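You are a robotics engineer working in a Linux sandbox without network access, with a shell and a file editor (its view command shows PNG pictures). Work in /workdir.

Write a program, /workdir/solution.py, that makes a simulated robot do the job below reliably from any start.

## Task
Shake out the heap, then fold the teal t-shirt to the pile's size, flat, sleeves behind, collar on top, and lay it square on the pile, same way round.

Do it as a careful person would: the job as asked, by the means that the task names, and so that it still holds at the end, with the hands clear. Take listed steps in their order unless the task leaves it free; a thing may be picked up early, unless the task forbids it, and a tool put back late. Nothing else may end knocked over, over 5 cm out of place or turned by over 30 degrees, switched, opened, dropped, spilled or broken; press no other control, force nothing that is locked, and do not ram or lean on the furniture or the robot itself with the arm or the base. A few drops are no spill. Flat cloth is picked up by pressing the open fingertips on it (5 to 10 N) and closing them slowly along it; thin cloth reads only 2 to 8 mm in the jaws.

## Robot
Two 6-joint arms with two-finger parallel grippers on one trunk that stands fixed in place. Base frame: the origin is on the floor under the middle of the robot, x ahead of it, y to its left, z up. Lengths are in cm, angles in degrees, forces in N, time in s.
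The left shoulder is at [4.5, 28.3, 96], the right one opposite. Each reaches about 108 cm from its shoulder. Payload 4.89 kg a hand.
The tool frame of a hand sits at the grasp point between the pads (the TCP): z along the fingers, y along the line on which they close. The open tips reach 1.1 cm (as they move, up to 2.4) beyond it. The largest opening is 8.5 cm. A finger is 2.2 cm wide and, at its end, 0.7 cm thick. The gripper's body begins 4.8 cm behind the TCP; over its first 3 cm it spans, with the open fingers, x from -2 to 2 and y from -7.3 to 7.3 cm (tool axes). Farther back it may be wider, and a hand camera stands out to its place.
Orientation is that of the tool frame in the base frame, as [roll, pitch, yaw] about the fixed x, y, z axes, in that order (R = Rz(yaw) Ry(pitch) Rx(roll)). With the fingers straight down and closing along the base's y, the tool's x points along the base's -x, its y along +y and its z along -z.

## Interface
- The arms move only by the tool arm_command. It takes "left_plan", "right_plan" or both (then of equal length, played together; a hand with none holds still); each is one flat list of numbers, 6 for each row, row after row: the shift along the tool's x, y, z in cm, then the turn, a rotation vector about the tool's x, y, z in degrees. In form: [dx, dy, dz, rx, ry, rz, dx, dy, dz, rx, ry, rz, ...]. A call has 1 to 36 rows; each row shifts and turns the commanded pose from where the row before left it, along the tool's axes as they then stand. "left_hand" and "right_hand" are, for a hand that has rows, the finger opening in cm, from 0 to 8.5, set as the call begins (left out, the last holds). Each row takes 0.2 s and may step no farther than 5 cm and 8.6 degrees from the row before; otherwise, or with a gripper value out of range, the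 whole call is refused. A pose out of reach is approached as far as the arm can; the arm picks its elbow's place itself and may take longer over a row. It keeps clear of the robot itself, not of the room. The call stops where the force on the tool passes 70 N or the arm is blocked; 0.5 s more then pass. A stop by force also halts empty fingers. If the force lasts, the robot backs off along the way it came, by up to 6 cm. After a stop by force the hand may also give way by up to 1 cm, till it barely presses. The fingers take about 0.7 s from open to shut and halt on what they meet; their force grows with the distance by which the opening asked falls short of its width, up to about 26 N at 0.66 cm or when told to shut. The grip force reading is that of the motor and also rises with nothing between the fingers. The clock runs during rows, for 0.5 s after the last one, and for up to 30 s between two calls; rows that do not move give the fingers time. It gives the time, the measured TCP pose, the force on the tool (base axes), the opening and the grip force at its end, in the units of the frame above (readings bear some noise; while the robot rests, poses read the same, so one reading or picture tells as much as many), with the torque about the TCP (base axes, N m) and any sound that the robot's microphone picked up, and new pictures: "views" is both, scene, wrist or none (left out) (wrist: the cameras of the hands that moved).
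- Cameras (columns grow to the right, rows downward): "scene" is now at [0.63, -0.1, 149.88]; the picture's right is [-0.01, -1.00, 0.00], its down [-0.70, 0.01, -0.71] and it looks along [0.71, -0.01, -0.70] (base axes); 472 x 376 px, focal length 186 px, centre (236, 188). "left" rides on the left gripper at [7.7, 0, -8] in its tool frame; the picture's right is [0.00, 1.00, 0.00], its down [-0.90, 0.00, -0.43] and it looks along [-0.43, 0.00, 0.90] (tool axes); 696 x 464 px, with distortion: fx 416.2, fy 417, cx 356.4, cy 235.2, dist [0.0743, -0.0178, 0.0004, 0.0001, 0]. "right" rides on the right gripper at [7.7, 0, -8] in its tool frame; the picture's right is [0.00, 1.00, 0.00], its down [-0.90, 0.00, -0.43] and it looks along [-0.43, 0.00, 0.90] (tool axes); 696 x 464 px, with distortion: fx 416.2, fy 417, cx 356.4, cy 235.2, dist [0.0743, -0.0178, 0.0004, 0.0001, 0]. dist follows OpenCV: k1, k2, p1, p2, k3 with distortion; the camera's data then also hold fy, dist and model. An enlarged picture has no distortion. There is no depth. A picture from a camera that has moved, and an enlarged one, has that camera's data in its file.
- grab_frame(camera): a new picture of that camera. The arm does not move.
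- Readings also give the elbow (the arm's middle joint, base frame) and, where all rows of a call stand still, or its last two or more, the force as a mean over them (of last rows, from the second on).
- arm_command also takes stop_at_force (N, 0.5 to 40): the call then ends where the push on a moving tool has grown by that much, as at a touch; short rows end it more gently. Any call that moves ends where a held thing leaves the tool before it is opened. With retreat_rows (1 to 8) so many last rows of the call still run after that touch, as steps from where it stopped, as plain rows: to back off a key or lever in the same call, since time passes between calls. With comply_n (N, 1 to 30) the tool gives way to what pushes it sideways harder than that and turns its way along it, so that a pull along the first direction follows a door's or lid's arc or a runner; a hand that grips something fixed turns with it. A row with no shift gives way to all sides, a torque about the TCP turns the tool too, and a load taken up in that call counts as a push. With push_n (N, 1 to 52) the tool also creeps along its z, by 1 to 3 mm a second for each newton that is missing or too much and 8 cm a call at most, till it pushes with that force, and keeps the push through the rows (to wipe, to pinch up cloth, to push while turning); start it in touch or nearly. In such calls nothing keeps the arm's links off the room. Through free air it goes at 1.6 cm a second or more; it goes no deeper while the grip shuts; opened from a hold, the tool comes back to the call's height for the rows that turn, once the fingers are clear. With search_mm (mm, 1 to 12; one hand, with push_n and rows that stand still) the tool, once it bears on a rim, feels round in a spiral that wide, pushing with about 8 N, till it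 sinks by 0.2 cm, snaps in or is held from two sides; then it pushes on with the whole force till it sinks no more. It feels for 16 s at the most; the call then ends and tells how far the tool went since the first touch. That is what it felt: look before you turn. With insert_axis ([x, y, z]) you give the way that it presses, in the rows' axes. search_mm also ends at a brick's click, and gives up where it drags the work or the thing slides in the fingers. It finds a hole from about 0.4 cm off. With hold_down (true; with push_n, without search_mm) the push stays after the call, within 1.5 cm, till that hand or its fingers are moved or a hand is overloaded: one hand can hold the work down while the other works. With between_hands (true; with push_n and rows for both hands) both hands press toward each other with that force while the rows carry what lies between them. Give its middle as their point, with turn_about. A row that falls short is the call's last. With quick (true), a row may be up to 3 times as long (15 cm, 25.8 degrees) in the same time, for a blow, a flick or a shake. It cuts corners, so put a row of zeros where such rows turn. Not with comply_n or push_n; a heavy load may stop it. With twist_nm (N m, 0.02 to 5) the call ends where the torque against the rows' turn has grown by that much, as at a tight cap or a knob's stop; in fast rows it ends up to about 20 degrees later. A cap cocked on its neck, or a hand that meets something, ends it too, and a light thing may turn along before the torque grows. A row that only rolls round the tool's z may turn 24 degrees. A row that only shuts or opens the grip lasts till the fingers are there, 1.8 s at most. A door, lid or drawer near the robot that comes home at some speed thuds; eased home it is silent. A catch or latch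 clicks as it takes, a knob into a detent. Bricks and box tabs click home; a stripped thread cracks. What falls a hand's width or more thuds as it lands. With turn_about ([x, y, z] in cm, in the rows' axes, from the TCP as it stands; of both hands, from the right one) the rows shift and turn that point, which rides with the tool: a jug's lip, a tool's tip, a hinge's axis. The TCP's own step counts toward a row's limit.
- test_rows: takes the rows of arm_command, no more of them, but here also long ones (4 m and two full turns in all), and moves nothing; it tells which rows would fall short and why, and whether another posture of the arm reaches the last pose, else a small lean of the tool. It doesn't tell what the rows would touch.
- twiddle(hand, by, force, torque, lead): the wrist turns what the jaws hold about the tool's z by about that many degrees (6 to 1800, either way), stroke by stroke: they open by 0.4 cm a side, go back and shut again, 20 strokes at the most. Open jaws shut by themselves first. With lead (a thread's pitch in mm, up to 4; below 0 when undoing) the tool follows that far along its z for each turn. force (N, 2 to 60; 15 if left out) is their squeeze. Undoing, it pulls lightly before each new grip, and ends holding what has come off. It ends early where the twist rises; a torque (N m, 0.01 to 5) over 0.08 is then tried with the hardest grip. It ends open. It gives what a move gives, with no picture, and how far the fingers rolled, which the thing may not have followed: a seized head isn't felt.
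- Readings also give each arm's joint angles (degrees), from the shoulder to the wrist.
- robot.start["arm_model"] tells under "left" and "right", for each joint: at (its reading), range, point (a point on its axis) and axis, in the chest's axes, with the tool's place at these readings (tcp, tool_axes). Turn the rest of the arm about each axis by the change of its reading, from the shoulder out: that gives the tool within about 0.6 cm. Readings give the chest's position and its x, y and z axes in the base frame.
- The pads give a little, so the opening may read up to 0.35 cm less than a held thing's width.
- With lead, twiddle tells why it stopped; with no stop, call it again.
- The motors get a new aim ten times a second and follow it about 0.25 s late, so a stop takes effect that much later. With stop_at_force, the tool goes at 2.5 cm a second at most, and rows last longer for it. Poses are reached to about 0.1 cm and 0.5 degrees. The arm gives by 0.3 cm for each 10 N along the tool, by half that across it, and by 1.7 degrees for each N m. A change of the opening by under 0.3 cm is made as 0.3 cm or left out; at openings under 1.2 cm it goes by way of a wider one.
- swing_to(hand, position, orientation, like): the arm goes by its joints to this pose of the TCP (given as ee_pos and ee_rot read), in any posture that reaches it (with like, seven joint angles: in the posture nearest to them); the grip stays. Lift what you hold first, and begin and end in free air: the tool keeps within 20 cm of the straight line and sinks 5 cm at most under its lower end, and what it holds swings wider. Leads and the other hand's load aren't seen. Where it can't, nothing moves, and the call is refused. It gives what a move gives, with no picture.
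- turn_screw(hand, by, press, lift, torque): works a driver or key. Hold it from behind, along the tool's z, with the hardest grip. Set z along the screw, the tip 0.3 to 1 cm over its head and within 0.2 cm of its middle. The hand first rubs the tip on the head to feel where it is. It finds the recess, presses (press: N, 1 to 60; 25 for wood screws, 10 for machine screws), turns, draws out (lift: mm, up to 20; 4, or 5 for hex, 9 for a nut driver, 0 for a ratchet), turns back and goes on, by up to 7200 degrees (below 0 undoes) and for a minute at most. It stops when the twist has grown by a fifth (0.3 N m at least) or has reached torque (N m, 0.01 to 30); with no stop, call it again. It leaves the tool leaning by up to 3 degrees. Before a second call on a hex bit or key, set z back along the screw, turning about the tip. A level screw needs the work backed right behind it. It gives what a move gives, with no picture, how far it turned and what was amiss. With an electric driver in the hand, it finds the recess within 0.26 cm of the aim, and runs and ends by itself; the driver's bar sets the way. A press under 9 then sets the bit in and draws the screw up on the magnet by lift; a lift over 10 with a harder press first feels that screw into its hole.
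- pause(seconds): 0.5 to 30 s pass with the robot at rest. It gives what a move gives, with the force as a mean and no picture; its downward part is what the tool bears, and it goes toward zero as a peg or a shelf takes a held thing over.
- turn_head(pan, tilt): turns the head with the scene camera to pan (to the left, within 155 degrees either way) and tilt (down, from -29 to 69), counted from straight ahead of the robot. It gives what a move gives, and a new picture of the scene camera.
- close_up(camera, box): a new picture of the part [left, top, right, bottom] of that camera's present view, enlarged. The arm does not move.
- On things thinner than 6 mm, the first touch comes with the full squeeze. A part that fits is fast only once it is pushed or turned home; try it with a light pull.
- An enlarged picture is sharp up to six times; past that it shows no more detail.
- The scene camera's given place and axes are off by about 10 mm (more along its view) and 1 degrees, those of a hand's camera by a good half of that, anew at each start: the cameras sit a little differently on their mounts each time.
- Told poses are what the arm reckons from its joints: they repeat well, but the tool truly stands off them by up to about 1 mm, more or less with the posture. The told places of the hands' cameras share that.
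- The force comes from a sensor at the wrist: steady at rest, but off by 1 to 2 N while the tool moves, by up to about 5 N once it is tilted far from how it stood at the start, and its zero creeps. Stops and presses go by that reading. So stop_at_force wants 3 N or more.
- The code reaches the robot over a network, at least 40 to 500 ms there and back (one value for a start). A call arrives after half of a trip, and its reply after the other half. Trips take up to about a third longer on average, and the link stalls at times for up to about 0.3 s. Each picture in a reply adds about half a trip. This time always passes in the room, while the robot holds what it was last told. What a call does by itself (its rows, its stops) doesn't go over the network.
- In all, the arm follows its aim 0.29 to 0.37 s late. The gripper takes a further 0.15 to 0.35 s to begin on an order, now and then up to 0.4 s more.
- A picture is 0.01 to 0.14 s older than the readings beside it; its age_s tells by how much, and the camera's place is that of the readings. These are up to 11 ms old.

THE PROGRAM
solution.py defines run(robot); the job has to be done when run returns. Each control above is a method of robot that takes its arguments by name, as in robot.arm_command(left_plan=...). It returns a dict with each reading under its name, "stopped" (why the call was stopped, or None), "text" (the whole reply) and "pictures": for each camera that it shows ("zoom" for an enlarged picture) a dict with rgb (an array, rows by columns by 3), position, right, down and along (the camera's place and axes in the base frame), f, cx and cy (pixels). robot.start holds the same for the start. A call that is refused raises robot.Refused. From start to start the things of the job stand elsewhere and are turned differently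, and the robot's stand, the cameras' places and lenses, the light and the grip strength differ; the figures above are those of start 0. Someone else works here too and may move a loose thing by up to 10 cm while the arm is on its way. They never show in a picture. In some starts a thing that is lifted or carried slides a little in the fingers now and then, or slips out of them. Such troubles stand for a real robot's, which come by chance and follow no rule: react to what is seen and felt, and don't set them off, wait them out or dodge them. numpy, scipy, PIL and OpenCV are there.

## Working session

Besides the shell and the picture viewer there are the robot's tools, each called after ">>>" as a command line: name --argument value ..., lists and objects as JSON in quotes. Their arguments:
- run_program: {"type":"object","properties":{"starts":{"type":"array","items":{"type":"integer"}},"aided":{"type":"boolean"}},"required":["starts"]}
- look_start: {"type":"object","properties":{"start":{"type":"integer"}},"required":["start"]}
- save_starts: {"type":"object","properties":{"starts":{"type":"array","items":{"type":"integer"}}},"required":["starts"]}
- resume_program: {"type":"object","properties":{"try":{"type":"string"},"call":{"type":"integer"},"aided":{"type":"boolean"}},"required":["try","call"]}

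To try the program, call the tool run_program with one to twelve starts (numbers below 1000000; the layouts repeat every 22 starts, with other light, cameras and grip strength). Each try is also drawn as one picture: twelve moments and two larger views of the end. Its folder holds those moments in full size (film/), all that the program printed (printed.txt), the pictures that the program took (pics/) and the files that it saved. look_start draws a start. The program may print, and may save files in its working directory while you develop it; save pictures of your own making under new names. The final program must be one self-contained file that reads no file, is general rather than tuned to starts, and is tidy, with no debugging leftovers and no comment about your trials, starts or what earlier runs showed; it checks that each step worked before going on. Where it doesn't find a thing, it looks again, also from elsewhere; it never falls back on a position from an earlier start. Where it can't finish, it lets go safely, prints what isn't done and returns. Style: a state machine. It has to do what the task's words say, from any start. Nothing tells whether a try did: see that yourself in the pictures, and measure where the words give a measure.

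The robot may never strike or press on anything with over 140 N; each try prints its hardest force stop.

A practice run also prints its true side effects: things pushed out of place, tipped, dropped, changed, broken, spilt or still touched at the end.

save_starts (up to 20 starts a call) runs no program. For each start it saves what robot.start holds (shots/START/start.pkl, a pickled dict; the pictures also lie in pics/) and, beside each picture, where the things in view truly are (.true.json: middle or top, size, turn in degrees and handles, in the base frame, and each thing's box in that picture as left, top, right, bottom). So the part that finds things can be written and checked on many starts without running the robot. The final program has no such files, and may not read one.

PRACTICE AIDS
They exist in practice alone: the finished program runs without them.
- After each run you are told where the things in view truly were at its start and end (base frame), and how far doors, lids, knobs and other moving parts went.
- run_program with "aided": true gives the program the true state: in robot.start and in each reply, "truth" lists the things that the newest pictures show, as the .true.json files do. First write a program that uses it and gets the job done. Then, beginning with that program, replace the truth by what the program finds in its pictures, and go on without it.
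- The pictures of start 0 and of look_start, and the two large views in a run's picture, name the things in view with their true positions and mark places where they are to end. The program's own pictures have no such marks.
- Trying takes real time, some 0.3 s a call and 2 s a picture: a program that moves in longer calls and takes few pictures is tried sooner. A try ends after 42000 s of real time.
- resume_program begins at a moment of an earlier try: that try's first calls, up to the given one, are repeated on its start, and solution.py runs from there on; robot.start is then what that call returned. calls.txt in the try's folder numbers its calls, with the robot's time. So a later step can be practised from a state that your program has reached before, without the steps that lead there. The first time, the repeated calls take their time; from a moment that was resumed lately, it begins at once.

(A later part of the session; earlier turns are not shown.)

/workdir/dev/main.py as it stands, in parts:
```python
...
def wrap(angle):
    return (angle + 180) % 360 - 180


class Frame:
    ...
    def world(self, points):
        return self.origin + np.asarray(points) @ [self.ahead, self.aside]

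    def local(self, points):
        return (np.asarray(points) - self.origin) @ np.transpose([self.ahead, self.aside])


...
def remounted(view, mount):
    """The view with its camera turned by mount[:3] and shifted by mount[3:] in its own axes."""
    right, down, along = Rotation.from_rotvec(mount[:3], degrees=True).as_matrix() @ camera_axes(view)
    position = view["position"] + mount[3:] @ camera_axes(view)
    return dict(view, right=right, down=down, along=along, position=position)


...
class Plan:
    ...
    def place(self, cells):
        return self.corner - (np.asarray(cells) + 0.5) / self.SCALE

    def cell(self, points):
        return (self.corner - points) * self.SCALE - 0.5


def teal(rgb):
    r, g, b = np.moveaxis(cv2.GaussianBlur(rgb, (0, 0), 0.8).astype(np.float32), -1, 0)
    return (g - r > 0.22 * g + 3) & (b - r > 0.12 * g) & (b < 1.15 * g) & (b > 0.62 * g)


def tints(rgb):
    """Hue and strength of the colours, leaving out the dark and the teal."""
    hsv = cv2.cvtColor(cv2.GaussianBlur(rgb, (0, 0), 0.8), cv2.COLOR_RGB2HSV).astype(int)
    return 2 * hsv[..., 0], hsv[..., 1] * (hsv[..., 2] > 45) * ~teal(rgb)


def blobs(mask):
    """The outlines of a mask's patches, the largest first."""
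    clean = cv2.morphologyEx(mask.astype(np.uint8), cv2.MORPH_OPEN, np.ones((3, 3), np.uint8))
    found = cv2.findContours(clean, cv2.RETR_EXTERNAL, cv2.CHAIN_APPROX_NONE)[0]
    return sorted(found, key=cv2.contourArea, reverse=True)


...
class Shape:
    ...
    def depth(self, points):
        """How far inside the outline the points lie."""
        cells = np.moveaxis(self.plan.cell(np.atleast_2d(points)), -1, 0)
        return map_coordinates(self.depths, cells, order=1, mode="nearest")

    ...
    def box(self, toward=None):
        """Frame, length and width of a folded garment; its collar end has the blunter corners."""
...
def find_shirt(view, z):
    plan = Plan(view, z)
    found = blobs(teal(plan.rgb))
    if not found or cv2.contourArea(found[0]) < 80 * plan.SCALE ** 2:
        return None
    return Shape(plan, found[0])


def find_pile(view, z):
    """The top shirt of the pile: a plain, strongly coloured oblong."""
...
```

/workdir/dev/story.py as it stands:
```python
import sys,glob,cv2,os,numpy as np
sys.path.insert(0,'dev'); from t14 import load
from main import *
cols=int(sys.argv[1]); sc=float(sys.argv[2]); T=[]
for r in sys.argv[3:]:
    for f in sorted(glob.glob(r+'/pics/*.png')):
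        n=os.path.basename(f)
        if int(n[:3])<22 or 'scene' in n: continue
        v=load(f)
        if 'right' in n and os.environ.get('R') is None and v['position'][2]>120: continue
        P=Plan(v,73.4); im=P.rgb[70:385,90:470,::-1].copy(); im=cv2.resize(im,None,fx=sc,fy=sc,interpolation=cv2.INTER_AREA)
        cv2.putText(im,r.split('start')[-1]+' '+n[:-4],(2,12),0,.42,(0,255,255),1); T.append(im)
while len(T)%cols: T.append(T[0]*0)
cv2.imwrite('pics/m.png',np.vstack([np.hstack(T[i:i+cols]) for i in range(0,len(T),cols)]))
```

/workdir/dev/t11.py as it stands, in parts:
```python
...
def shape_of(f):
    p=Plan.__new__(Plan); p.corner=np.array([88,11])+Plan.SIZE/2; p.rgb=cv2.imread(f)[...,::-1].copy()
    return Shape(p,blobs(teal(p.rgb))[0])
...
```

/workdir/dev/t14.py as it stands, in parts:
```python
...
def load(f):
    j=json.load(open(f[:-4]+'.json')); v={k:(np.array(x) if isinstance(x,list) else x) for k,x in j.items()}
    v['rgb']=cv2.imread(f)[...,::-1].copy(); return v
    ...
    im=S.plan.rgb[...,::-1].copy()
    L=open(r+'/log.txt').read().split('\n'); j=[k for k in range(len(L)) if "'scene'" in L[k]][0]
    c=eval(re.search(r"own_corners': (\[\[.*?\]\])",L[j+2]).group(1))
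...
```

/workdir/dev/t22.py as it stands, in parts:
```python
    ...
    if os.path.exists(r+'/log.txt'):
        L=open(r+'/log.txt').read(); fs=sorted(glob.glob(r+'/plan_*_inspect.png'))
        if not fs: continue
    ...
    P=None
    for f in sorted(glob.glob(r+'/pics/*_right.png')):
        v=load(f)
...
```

View /workdir/pics/m.png

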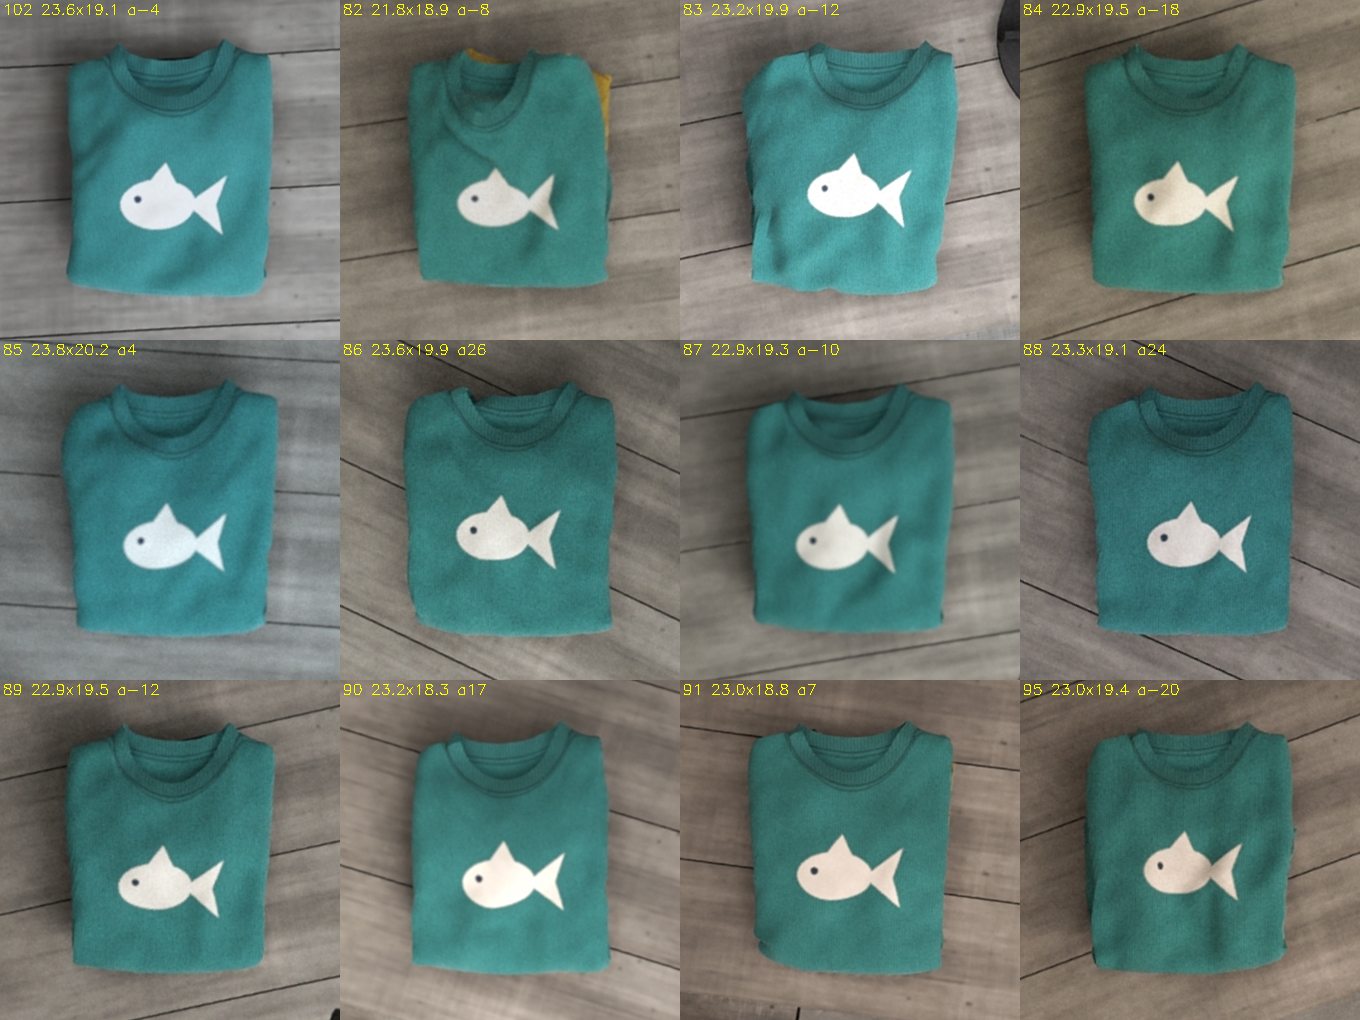

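View /workdir/runs/031_start86/film.png

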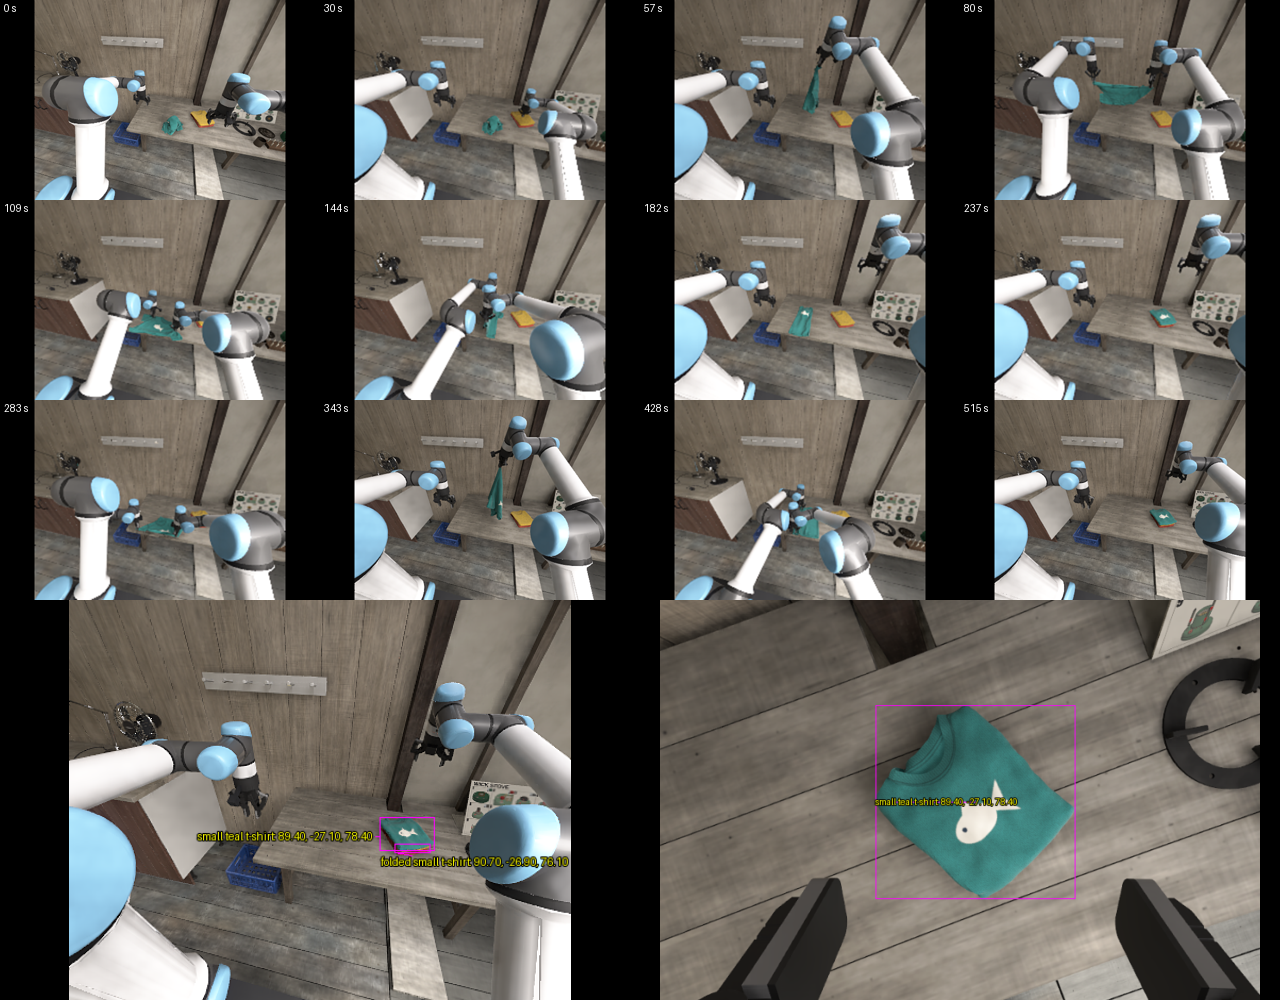

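```bash
cd /workdir; python3 dev/story.py 7 0.58 runs/031_start82 runs/031_start84 runs/031_start86; cp pics/m.png pics/m2.png; python3 dev/t21.py runs/031_start*
```

```text
031_start102 44.3x19.0 fill 0.89 mid -0.1 mean 0.2 w 9.3 | 23.6x19.1 fill 0.93 mid -0.3 mean 0.0 w 9.9
031_start82 43.3x19.0 fill 0.91 mid -0.5 mean -0.2 w 9.1 | 21.8x18.9 fill 0.92 mid 0.2 mean 0.5 w 9.4
031_start83 43.5x19.3 fill 0.86 mid 0.5 mean 0.8 w 8.9 | 23.2x19.9 fill 0.90 mid -0.9 mean -0.5 w 9.6
031_start84 44.3x19.2 fill 0.93 mid 0.3 mean 0.5 w 9.5 | 22.9x19.5 fill 0.91 mid 0.4 mean 0.7 w 9.6
031_start85 43.0x18.6 fill 0.92 mid -0.3 mean -0.1 w 9.4 | 23.8x20.2 fill 0.90 mid -0.4 mean -0.1 w 9.5
031_start86 43.0x18.9 fill 0.91 mid 0.5 mean 0.9 w 9.2 | 23.6x19.9 fill 0.92 mid 0.2 mean 0.5 w 9.7
031_start87 43.1x18.3 fill 0.91 mid 0.1 mean 0.4 w 8.9 | 22.9x19.3 fill 0.91 mid 0.3 mean 0.6 w 9.4
031_start88 43.0x19.2 fill 0.88 mid 0.2 mean 0.4 w 9.2 | 23.3x19.1 fill 0.91 mid -0.8 mean -0.5 w 9.7
031_start89 43.3x18.7 fill 0.91 mid 0.3 mean 0.5 w 9.6 | 22.9x19.5 fill 0.91 mid -0.1 mean 0.2 w 9.8
031_start90 43.4x19.4 fill 0.88 mid -0.1 mean -0.0 w 8.3 | 23.2x18.3 fill 0.93 mid -0.2 mean 0.0 w 9.5
031_start91 43.5x18.8 fill 0.91 mid 0.2 mean 0.4 w 9.2 | 23.0x18.8 fill 0.92 mid 0.1 mean 0.3 w 9.8
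031_start95 42.7x19.0 fill 0.91 mid 0.1 mean 0.3 w 9.2 | 23.0x19.4 fill 0.92 mid -0.2 mean 0.1 w 9.2
```

View /workdir/pics/m2.png

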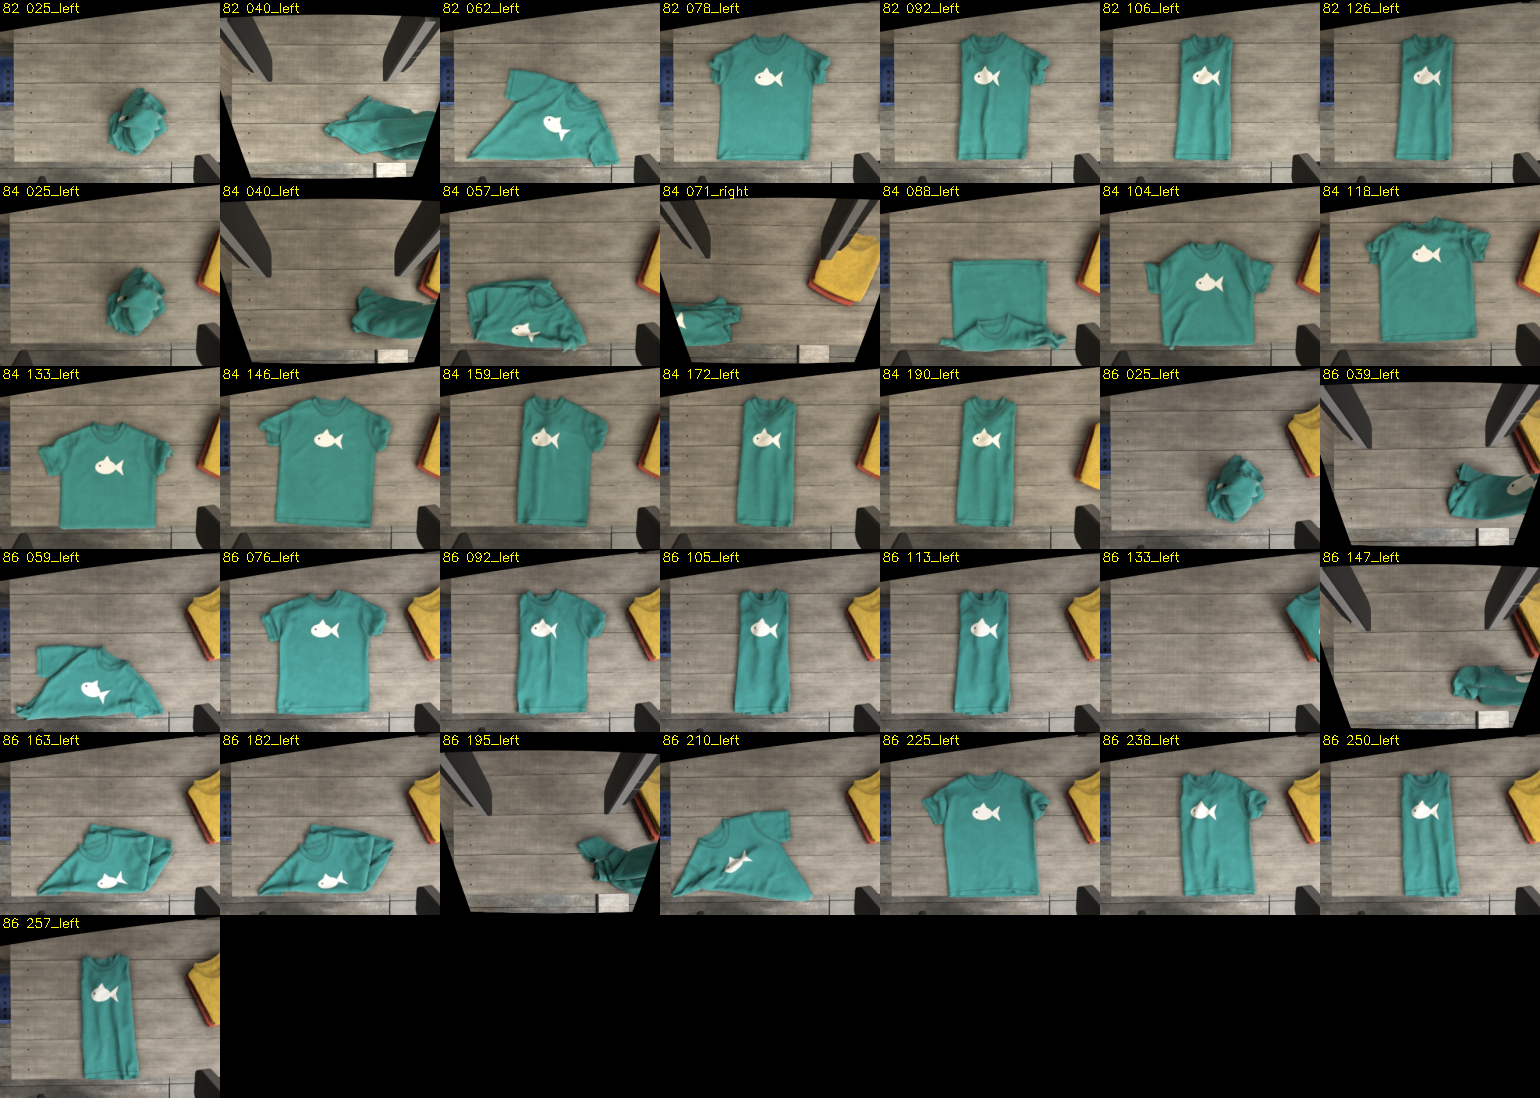

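View /workdir/pics/m.png

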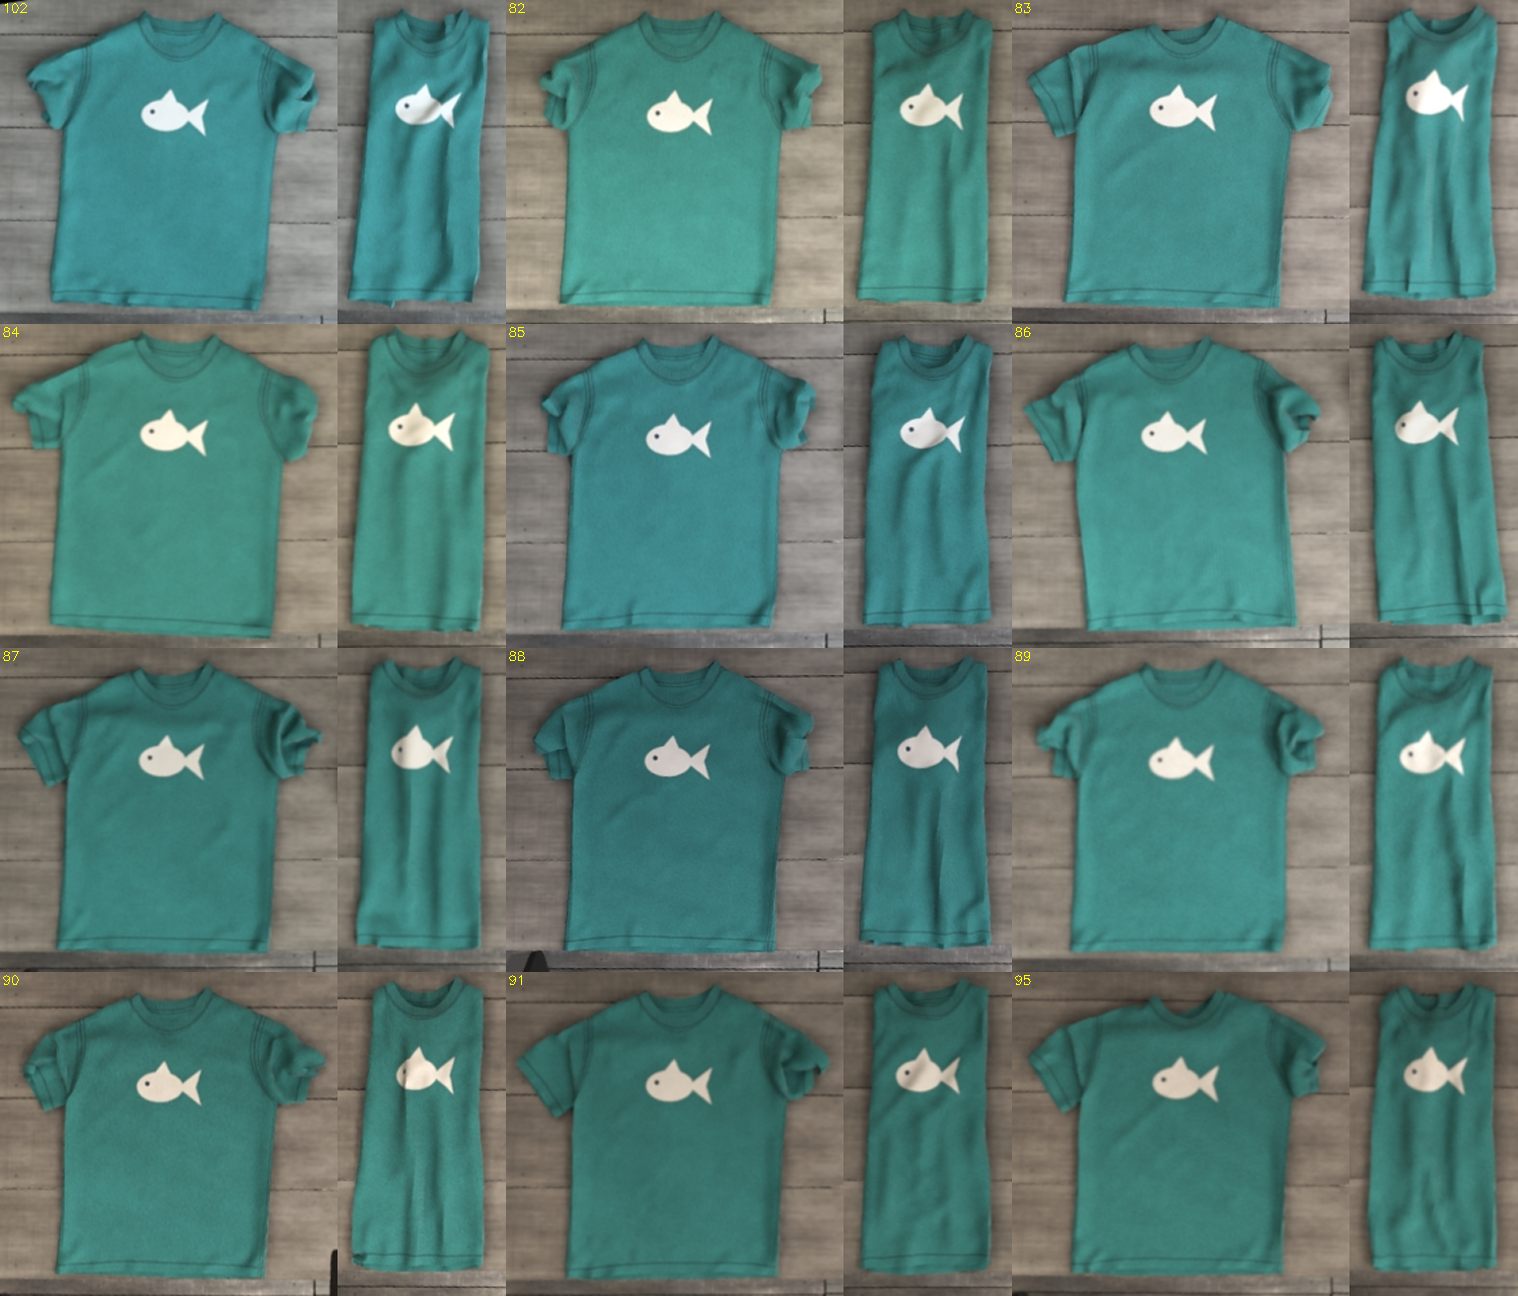

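```bash
cd /workdir; cat > dev/t25.py <<'EOF'
import sys,glob,cv2,os,re,numpy as np
sys.path.insert(0,'dev'); from main import *
from t14 import load
from t11 import shape_of
T=[]
def creases(S,fr,L):
    plan=S.plan
    along=fr.local(plan.place(np.moveaxis(np.indices(S.mask.shape),0,-1)))[...,0]
    cloth=cv2.erode(np.uint8(teal(plan.rgb)&(S.mask>0)),np.ones((9,9),np.uint8))*(along<L/2-7.5)
    g=plan.rgb[...,1]*cloth.astype(float)
    fine,broad=(cv2.GaussianBlur(g,(0,0),s)/(cv2.GaussianBlur(cloth.astype(float),(0,0),s)+1e-9) for s in (1,4))
    return np.where(cloth>0,fine/(broad+1e-9)-1,0)
def rep(tag,S):
    fr,L,W=min((S.box(a) for a in (-20,0,20)),key=lambda b:b[1]*b[2]); d=creases(S,fr,L)
    R=fr.local(S.rim); top=R[R[:,0]>L/2-3]
    print(tag,*[f'{(d<-t).sum()/25:.1f}' for t in (.025,.035,.05,.07)],f'rms {100*d[d!=0].std():.2f}')
    c=tuple(map(float,S.plan.cell(S.middle)[::-1]))
    im=S.plan.rgb[...,::-1].copy(); im[d<-.035]=(0,0,255)
    im=cv2.resize(cv2.getRectSubPix(im,(140,150),c),None,fx=1.35,fy=1.35); cv2.putText(im,tag[9:],(2,12),0,.42,(0,255,255),1); T.append(im)
for r in sys.argv[1:]:
    if os.path.exists(r+'/log.txt'):
        fs=sorted(glob.glob(r+'/plan_*_inspect.png'))
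        if fs: rep(r[5:],shape_of(fs[0]))
        continue
    P=None
    for f in sorted(glob.glob(r+'/pics/*_right.png')):
        v=load(f)
        if int(os.path.basename(f)[:3])<15 or not 127<v['position'][2]<132: continue
        if find_pile(v,76.2): P=1
        elif P: rep(r[5:]+' '+os.path.basename(f)[:3],find_shirt(v,78.7)); P=None
while len(T)%8: T.append(T[0]*0)
cv2.imwrite('pics/m.png',np.vstack([np.hstack(T[i:i+8]) for i in range(0,len(T),8)]))
EOF
python3 dev/t25.py runs/02[235]_start* runs/031_start*
```

```text
022_start49 18.3 12.1 7.4 3.3 rms 2.41
022_start50 12.8 5.4 1.7 0.6 rms 1.83
022_start51 30.0 23.8 17.3 10.4 rms 3.85
022_start53 25.8 16.3 6.9 2.3 rms 2.48
022_start56 21.8 16.6 9.8 4.9 rms 2.87
022_start57 22.0 14.6 7.9 3.6 rms 2.84
023_start59 19.0 12.1 6.4 1.4 rms 2.58
023_start60 31.2 22.0 10.7 2.5 rms 2.77
023_start62 12.0 6.0 1.9 0.3 rms 1.82
023_start63 19.0 9.5 1.2 0.0 rms 1.98
023_start64 15.4 7.1 1.6 0.0 rms 1.98
023_start65 26.2 16.4 8.0 3.3 rms 3.23
023_start66 25.2 10.3 1.8 0.2 rms 2.06
023_start67 21.6 10.7 4.2 1.3 rms 2.27
023_start68 8.3 1.8 0.0 0.0 rms 1.49
023_start69 24.5 15.1 7.0 2.2 rms 2.45
025_start70 132 17.4 8.7 2.6 0.2 rms 1.93
025_start71 140 34.8 24.7 14.3 8.4 rms 3.79
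025_start71 361 20.9 13.4 5.6 1.2 rms 2.38
025_start72 140 24.8 16.2 8.4 2.9 rms 2.57
025_start73 298 27.3 16.7 8.6 3.2 rms 2.89
025_start74 143 11.9 5.4 2.5 0.6 rms 1.96
025_start75 130 28.4 18.4 9.5 4.2 rms 2.77
025_start76 167 20.5 12.6 7.5 3.3 rms 2.58
025_start77 141 16.8 7.4 2.4 0.9 rms 2.00
025_start78 128 31.1 20.7 11.4 5.0 rms 3.10
025_start79 128 19.1 8.8 2.4 0.2 rms 2.11
025_start80 143 36.3 27.3 17.6 8.0 rms 4.29
025_start81 232 15.4 6.8 1.8 0.2 rms 1.90
031_start102 145 27.4 17.6 9.8 4.7 rms 2.72
031_start82 144 17.8 12.0 7.2 4.0 rms 2.54
031_start83 142 29.2 19.1 11.1 6.2 rms 3.70
031_start84 209 24.3 14.6 8.0 2.8 rms 2.53
031_start85 138 27.1 16.0 5.8 0.1 rms 2.33
031_start86 131 17.4 7.7 2.0 0.4 rms 2.06
031_start86 275 19.7 8.6 1.9 0.1 rms 1.94
031_start87 143 26.9 14.5 6.4 2.3 rms 2.60
031_start88 138 12.3 6.2 0.8 0.0 rms 1.76
031_start89 147 21.6 12.0 2.8 0.1 rms 2.08
031_start90 131 15.2 6.1 0.3 0.0 rms 1.78
031_start91 136 12.2 4.9 1.5 0.6 rms 1.77
031_start95 135 35.7 24.6 14.0 6.3 rms 3.33
```

View /workdir/pics/m.png

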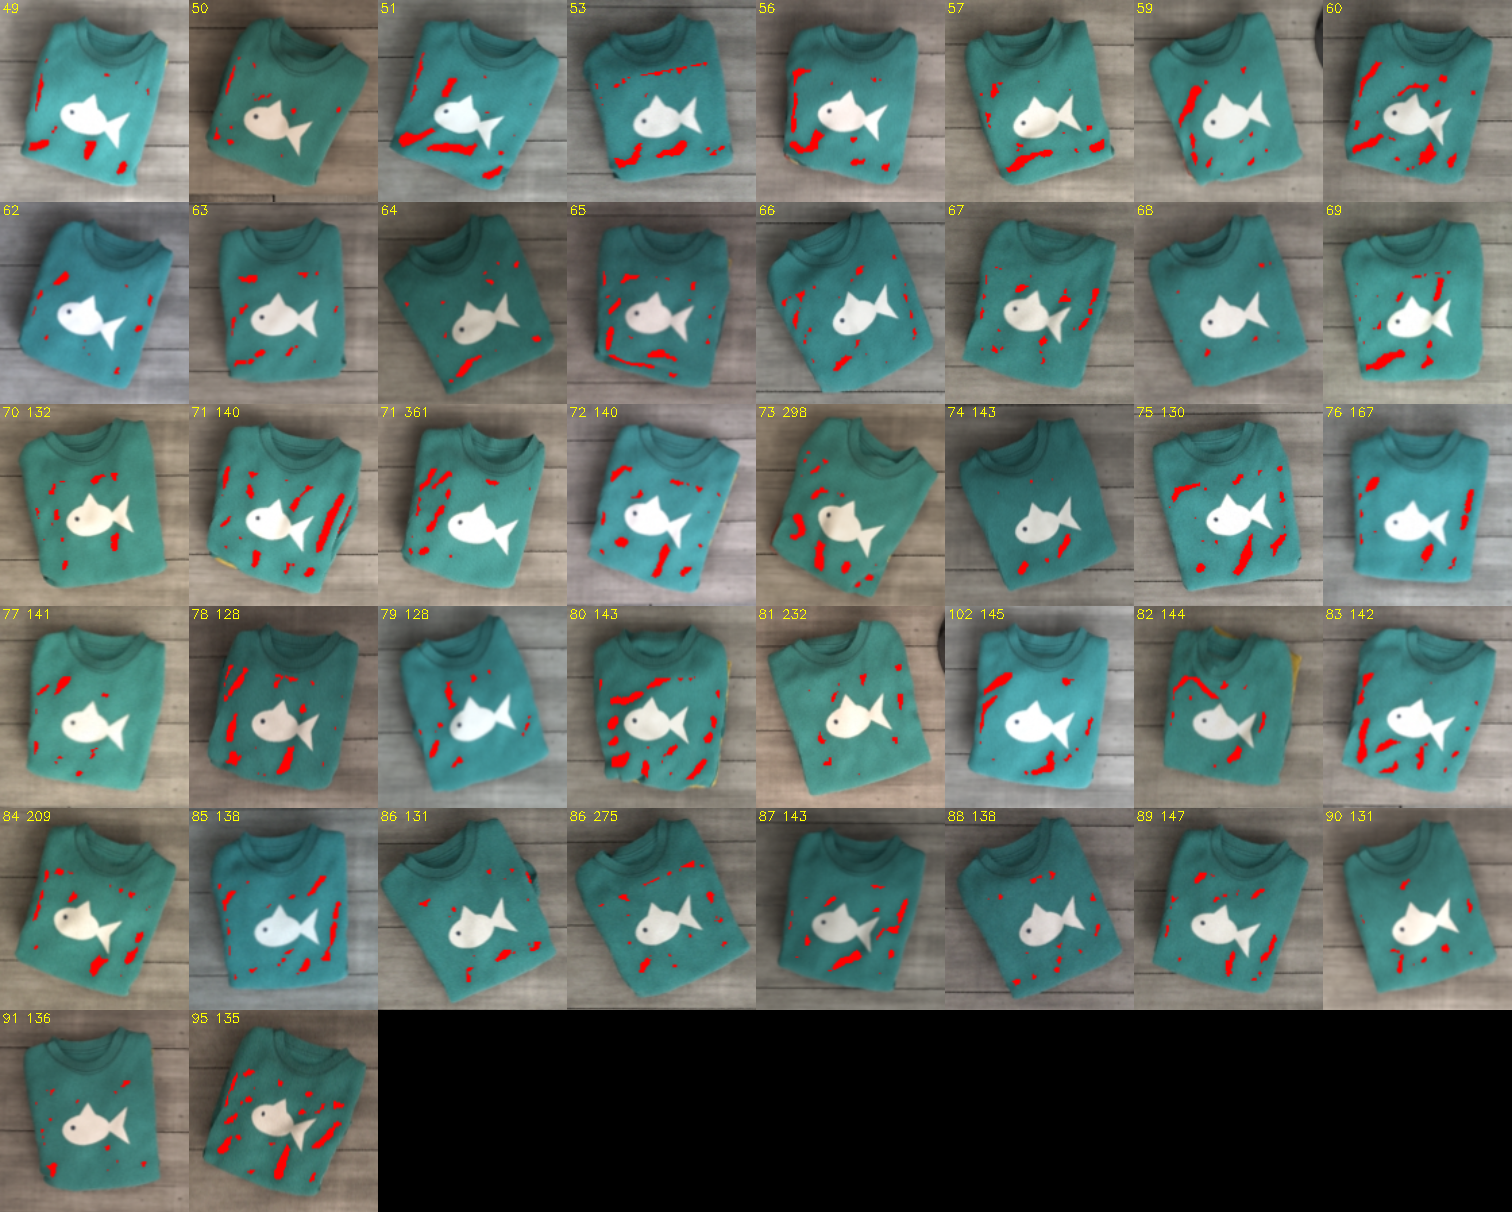

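```bash
cd /workdir; cat > dev/t26.py <<'EOF'
import sys,glob,cv2,os,re,numpy as np
sys.path.insert(0,'dev'); from main import *
from t14 import load
for r in sys.argv[1:]:
    o=[]
    for f in sorted(glob.glob(r+'/pics/*_right.png')):
        v=load(f)
        if int(os.path.basename(f)[:3])<15 or not 127<v['position'][2]<132: continue
        Q=find_pile(v,76.2)
        if Q: H=np.median(tints(Q.plan.rgb)[0][Q.mask>0]); P=Q.box()[0]; pq=Q; first=True; continue
        shape=find_shirt(v,78.7); hue,strength=tints(shape.plan.rgb)
        pile = blobs((strength > 115) & (abs(wrap(hue - H)) < 20) & (shape.depths > -8))
        both = np.vstack([shape.rim, *(shape.plan.place(blob[:, 0, ::-1]) for blob in pile)])
        fr=shape.box(P.angle)[0]; lop=abs(shape.depth(fr.world(fr.local(shape.rim)*[1,-1])))
        o.append(f"bare {-shape.depth(both).min():.1f} lop {lop.mean():.2f}/{lop.max():.1f}"+(f" rimbare {-shape.depth(pq.rim).min():.1f} table sat {np.percentile(strength[abs(shape.depths+5)<3],99.5):.0f}" if first else '')); first=False
    print(r[5:],' | '.join(o))
EOF
python3 dev/t26.py runs/025_start* runs/031_start*
```

```text
025_start70 bare -0.0 lop 0.20/0.8 rimbare 0.1 table sat 65
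025_start71 bare 0.0 lop 0.47/1.8 rimbare 1.1 table sat 51 | bare 0.0 lop 0.35/1.6 rimbare 0.7 table sat 52 | bare -0.0 lop 0.37/1.7
025_start72 bare -0.0 lop 0.33/1.0 rimbare 0.7 table sat 23 | bare -0.0 lop 0.34/0.9
025_start73 bare -0.0 lop 0.55/1.6 rimbare 0.6 table sat 66
025_start74 bare -0.0 lop 0.27/1.2 rimbare 0.4 table sat 32
025_start75 bare -0.0 lop 0.19/0.8 rimbare -0.1 table sat 32
025_start76 bare -0.0 lop 0.21/1.1 rimbare 0.1 table sat 26 | bare 0.0 lop 0.22/1.2
025_start77 bare 0.0 lop 0.22/1.0 rimbare 0.2 table sat 59 | bare -0.0 lop 0.23/1.0
025_start78 bare -0.0 lop 0.46/1.9 rimbare 0.7 table sat 56
025_start79 bare 0.0 lop 0.27/1.2 rimbare 0.8 table sat 21
025_start80 bare 0.0 lop 0.30/1.3 rimbare 1.0 table sat 41 | bare 0.0 lop 0.31/1.2
025_start81 bare -0.0 lop 0.17/0.8 rimbare 0.1 table sat 65 | bare -0.0 lop 0.18/0.8
031_start102 bare -0.0 lop 0.27/0.9 rimbare 0.2 table sat 13 | bare 0.0 lop 0.26/0.8
031_start82 bare 1.3 lop 0.42/1.1 rimbare 1.9 table sat 47 | bare 1.4 lop 0.41/1.2
031_start83 bare -0.0 lop 0.42/1.7 rimbare 0.3 table sat 31 | bare -0.0 lop 0.42/1.7
031_start84 bare -0.0 lop 0.18/0.6 rimbare 0.0 table sat 63 | bare -0.0 lop 0.18/0.6
031_start85 bare -0.0 lop 0.27/1.3 rimbare -0.2 table sat 15
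031_start86 bare -0.0 lop 0.42/1.3 rimbare 0.1 table sat 37 | bare 0.0 lop 0.22/0.9 rimbare 0.5 table sat 38
031_start87 bare -0.0 lop 0.23/0.9 rimbare 0.1 table sat 35 | bare -0.0 lop 0.23/0.8
031_start88 bare -0.0 lop 0.36/1.4 rimbare 0.5 table sat 32
031_start89 bare -0.0 lop 0.19/0.9 rimbare 0.1 table sat 38 | bare -0.0 lop 0.18/1.0
031_start90 bare -0.0 lop 0.26/1.0 rimbare 0.5 table sat 45
031_start91 bare -0.0 lop 0.22/1.1 rimbare 0.6 table sat 59
031_start95 bare 0.0 lop 0.26/0.8 rimbare 0.1 table sat 66
```

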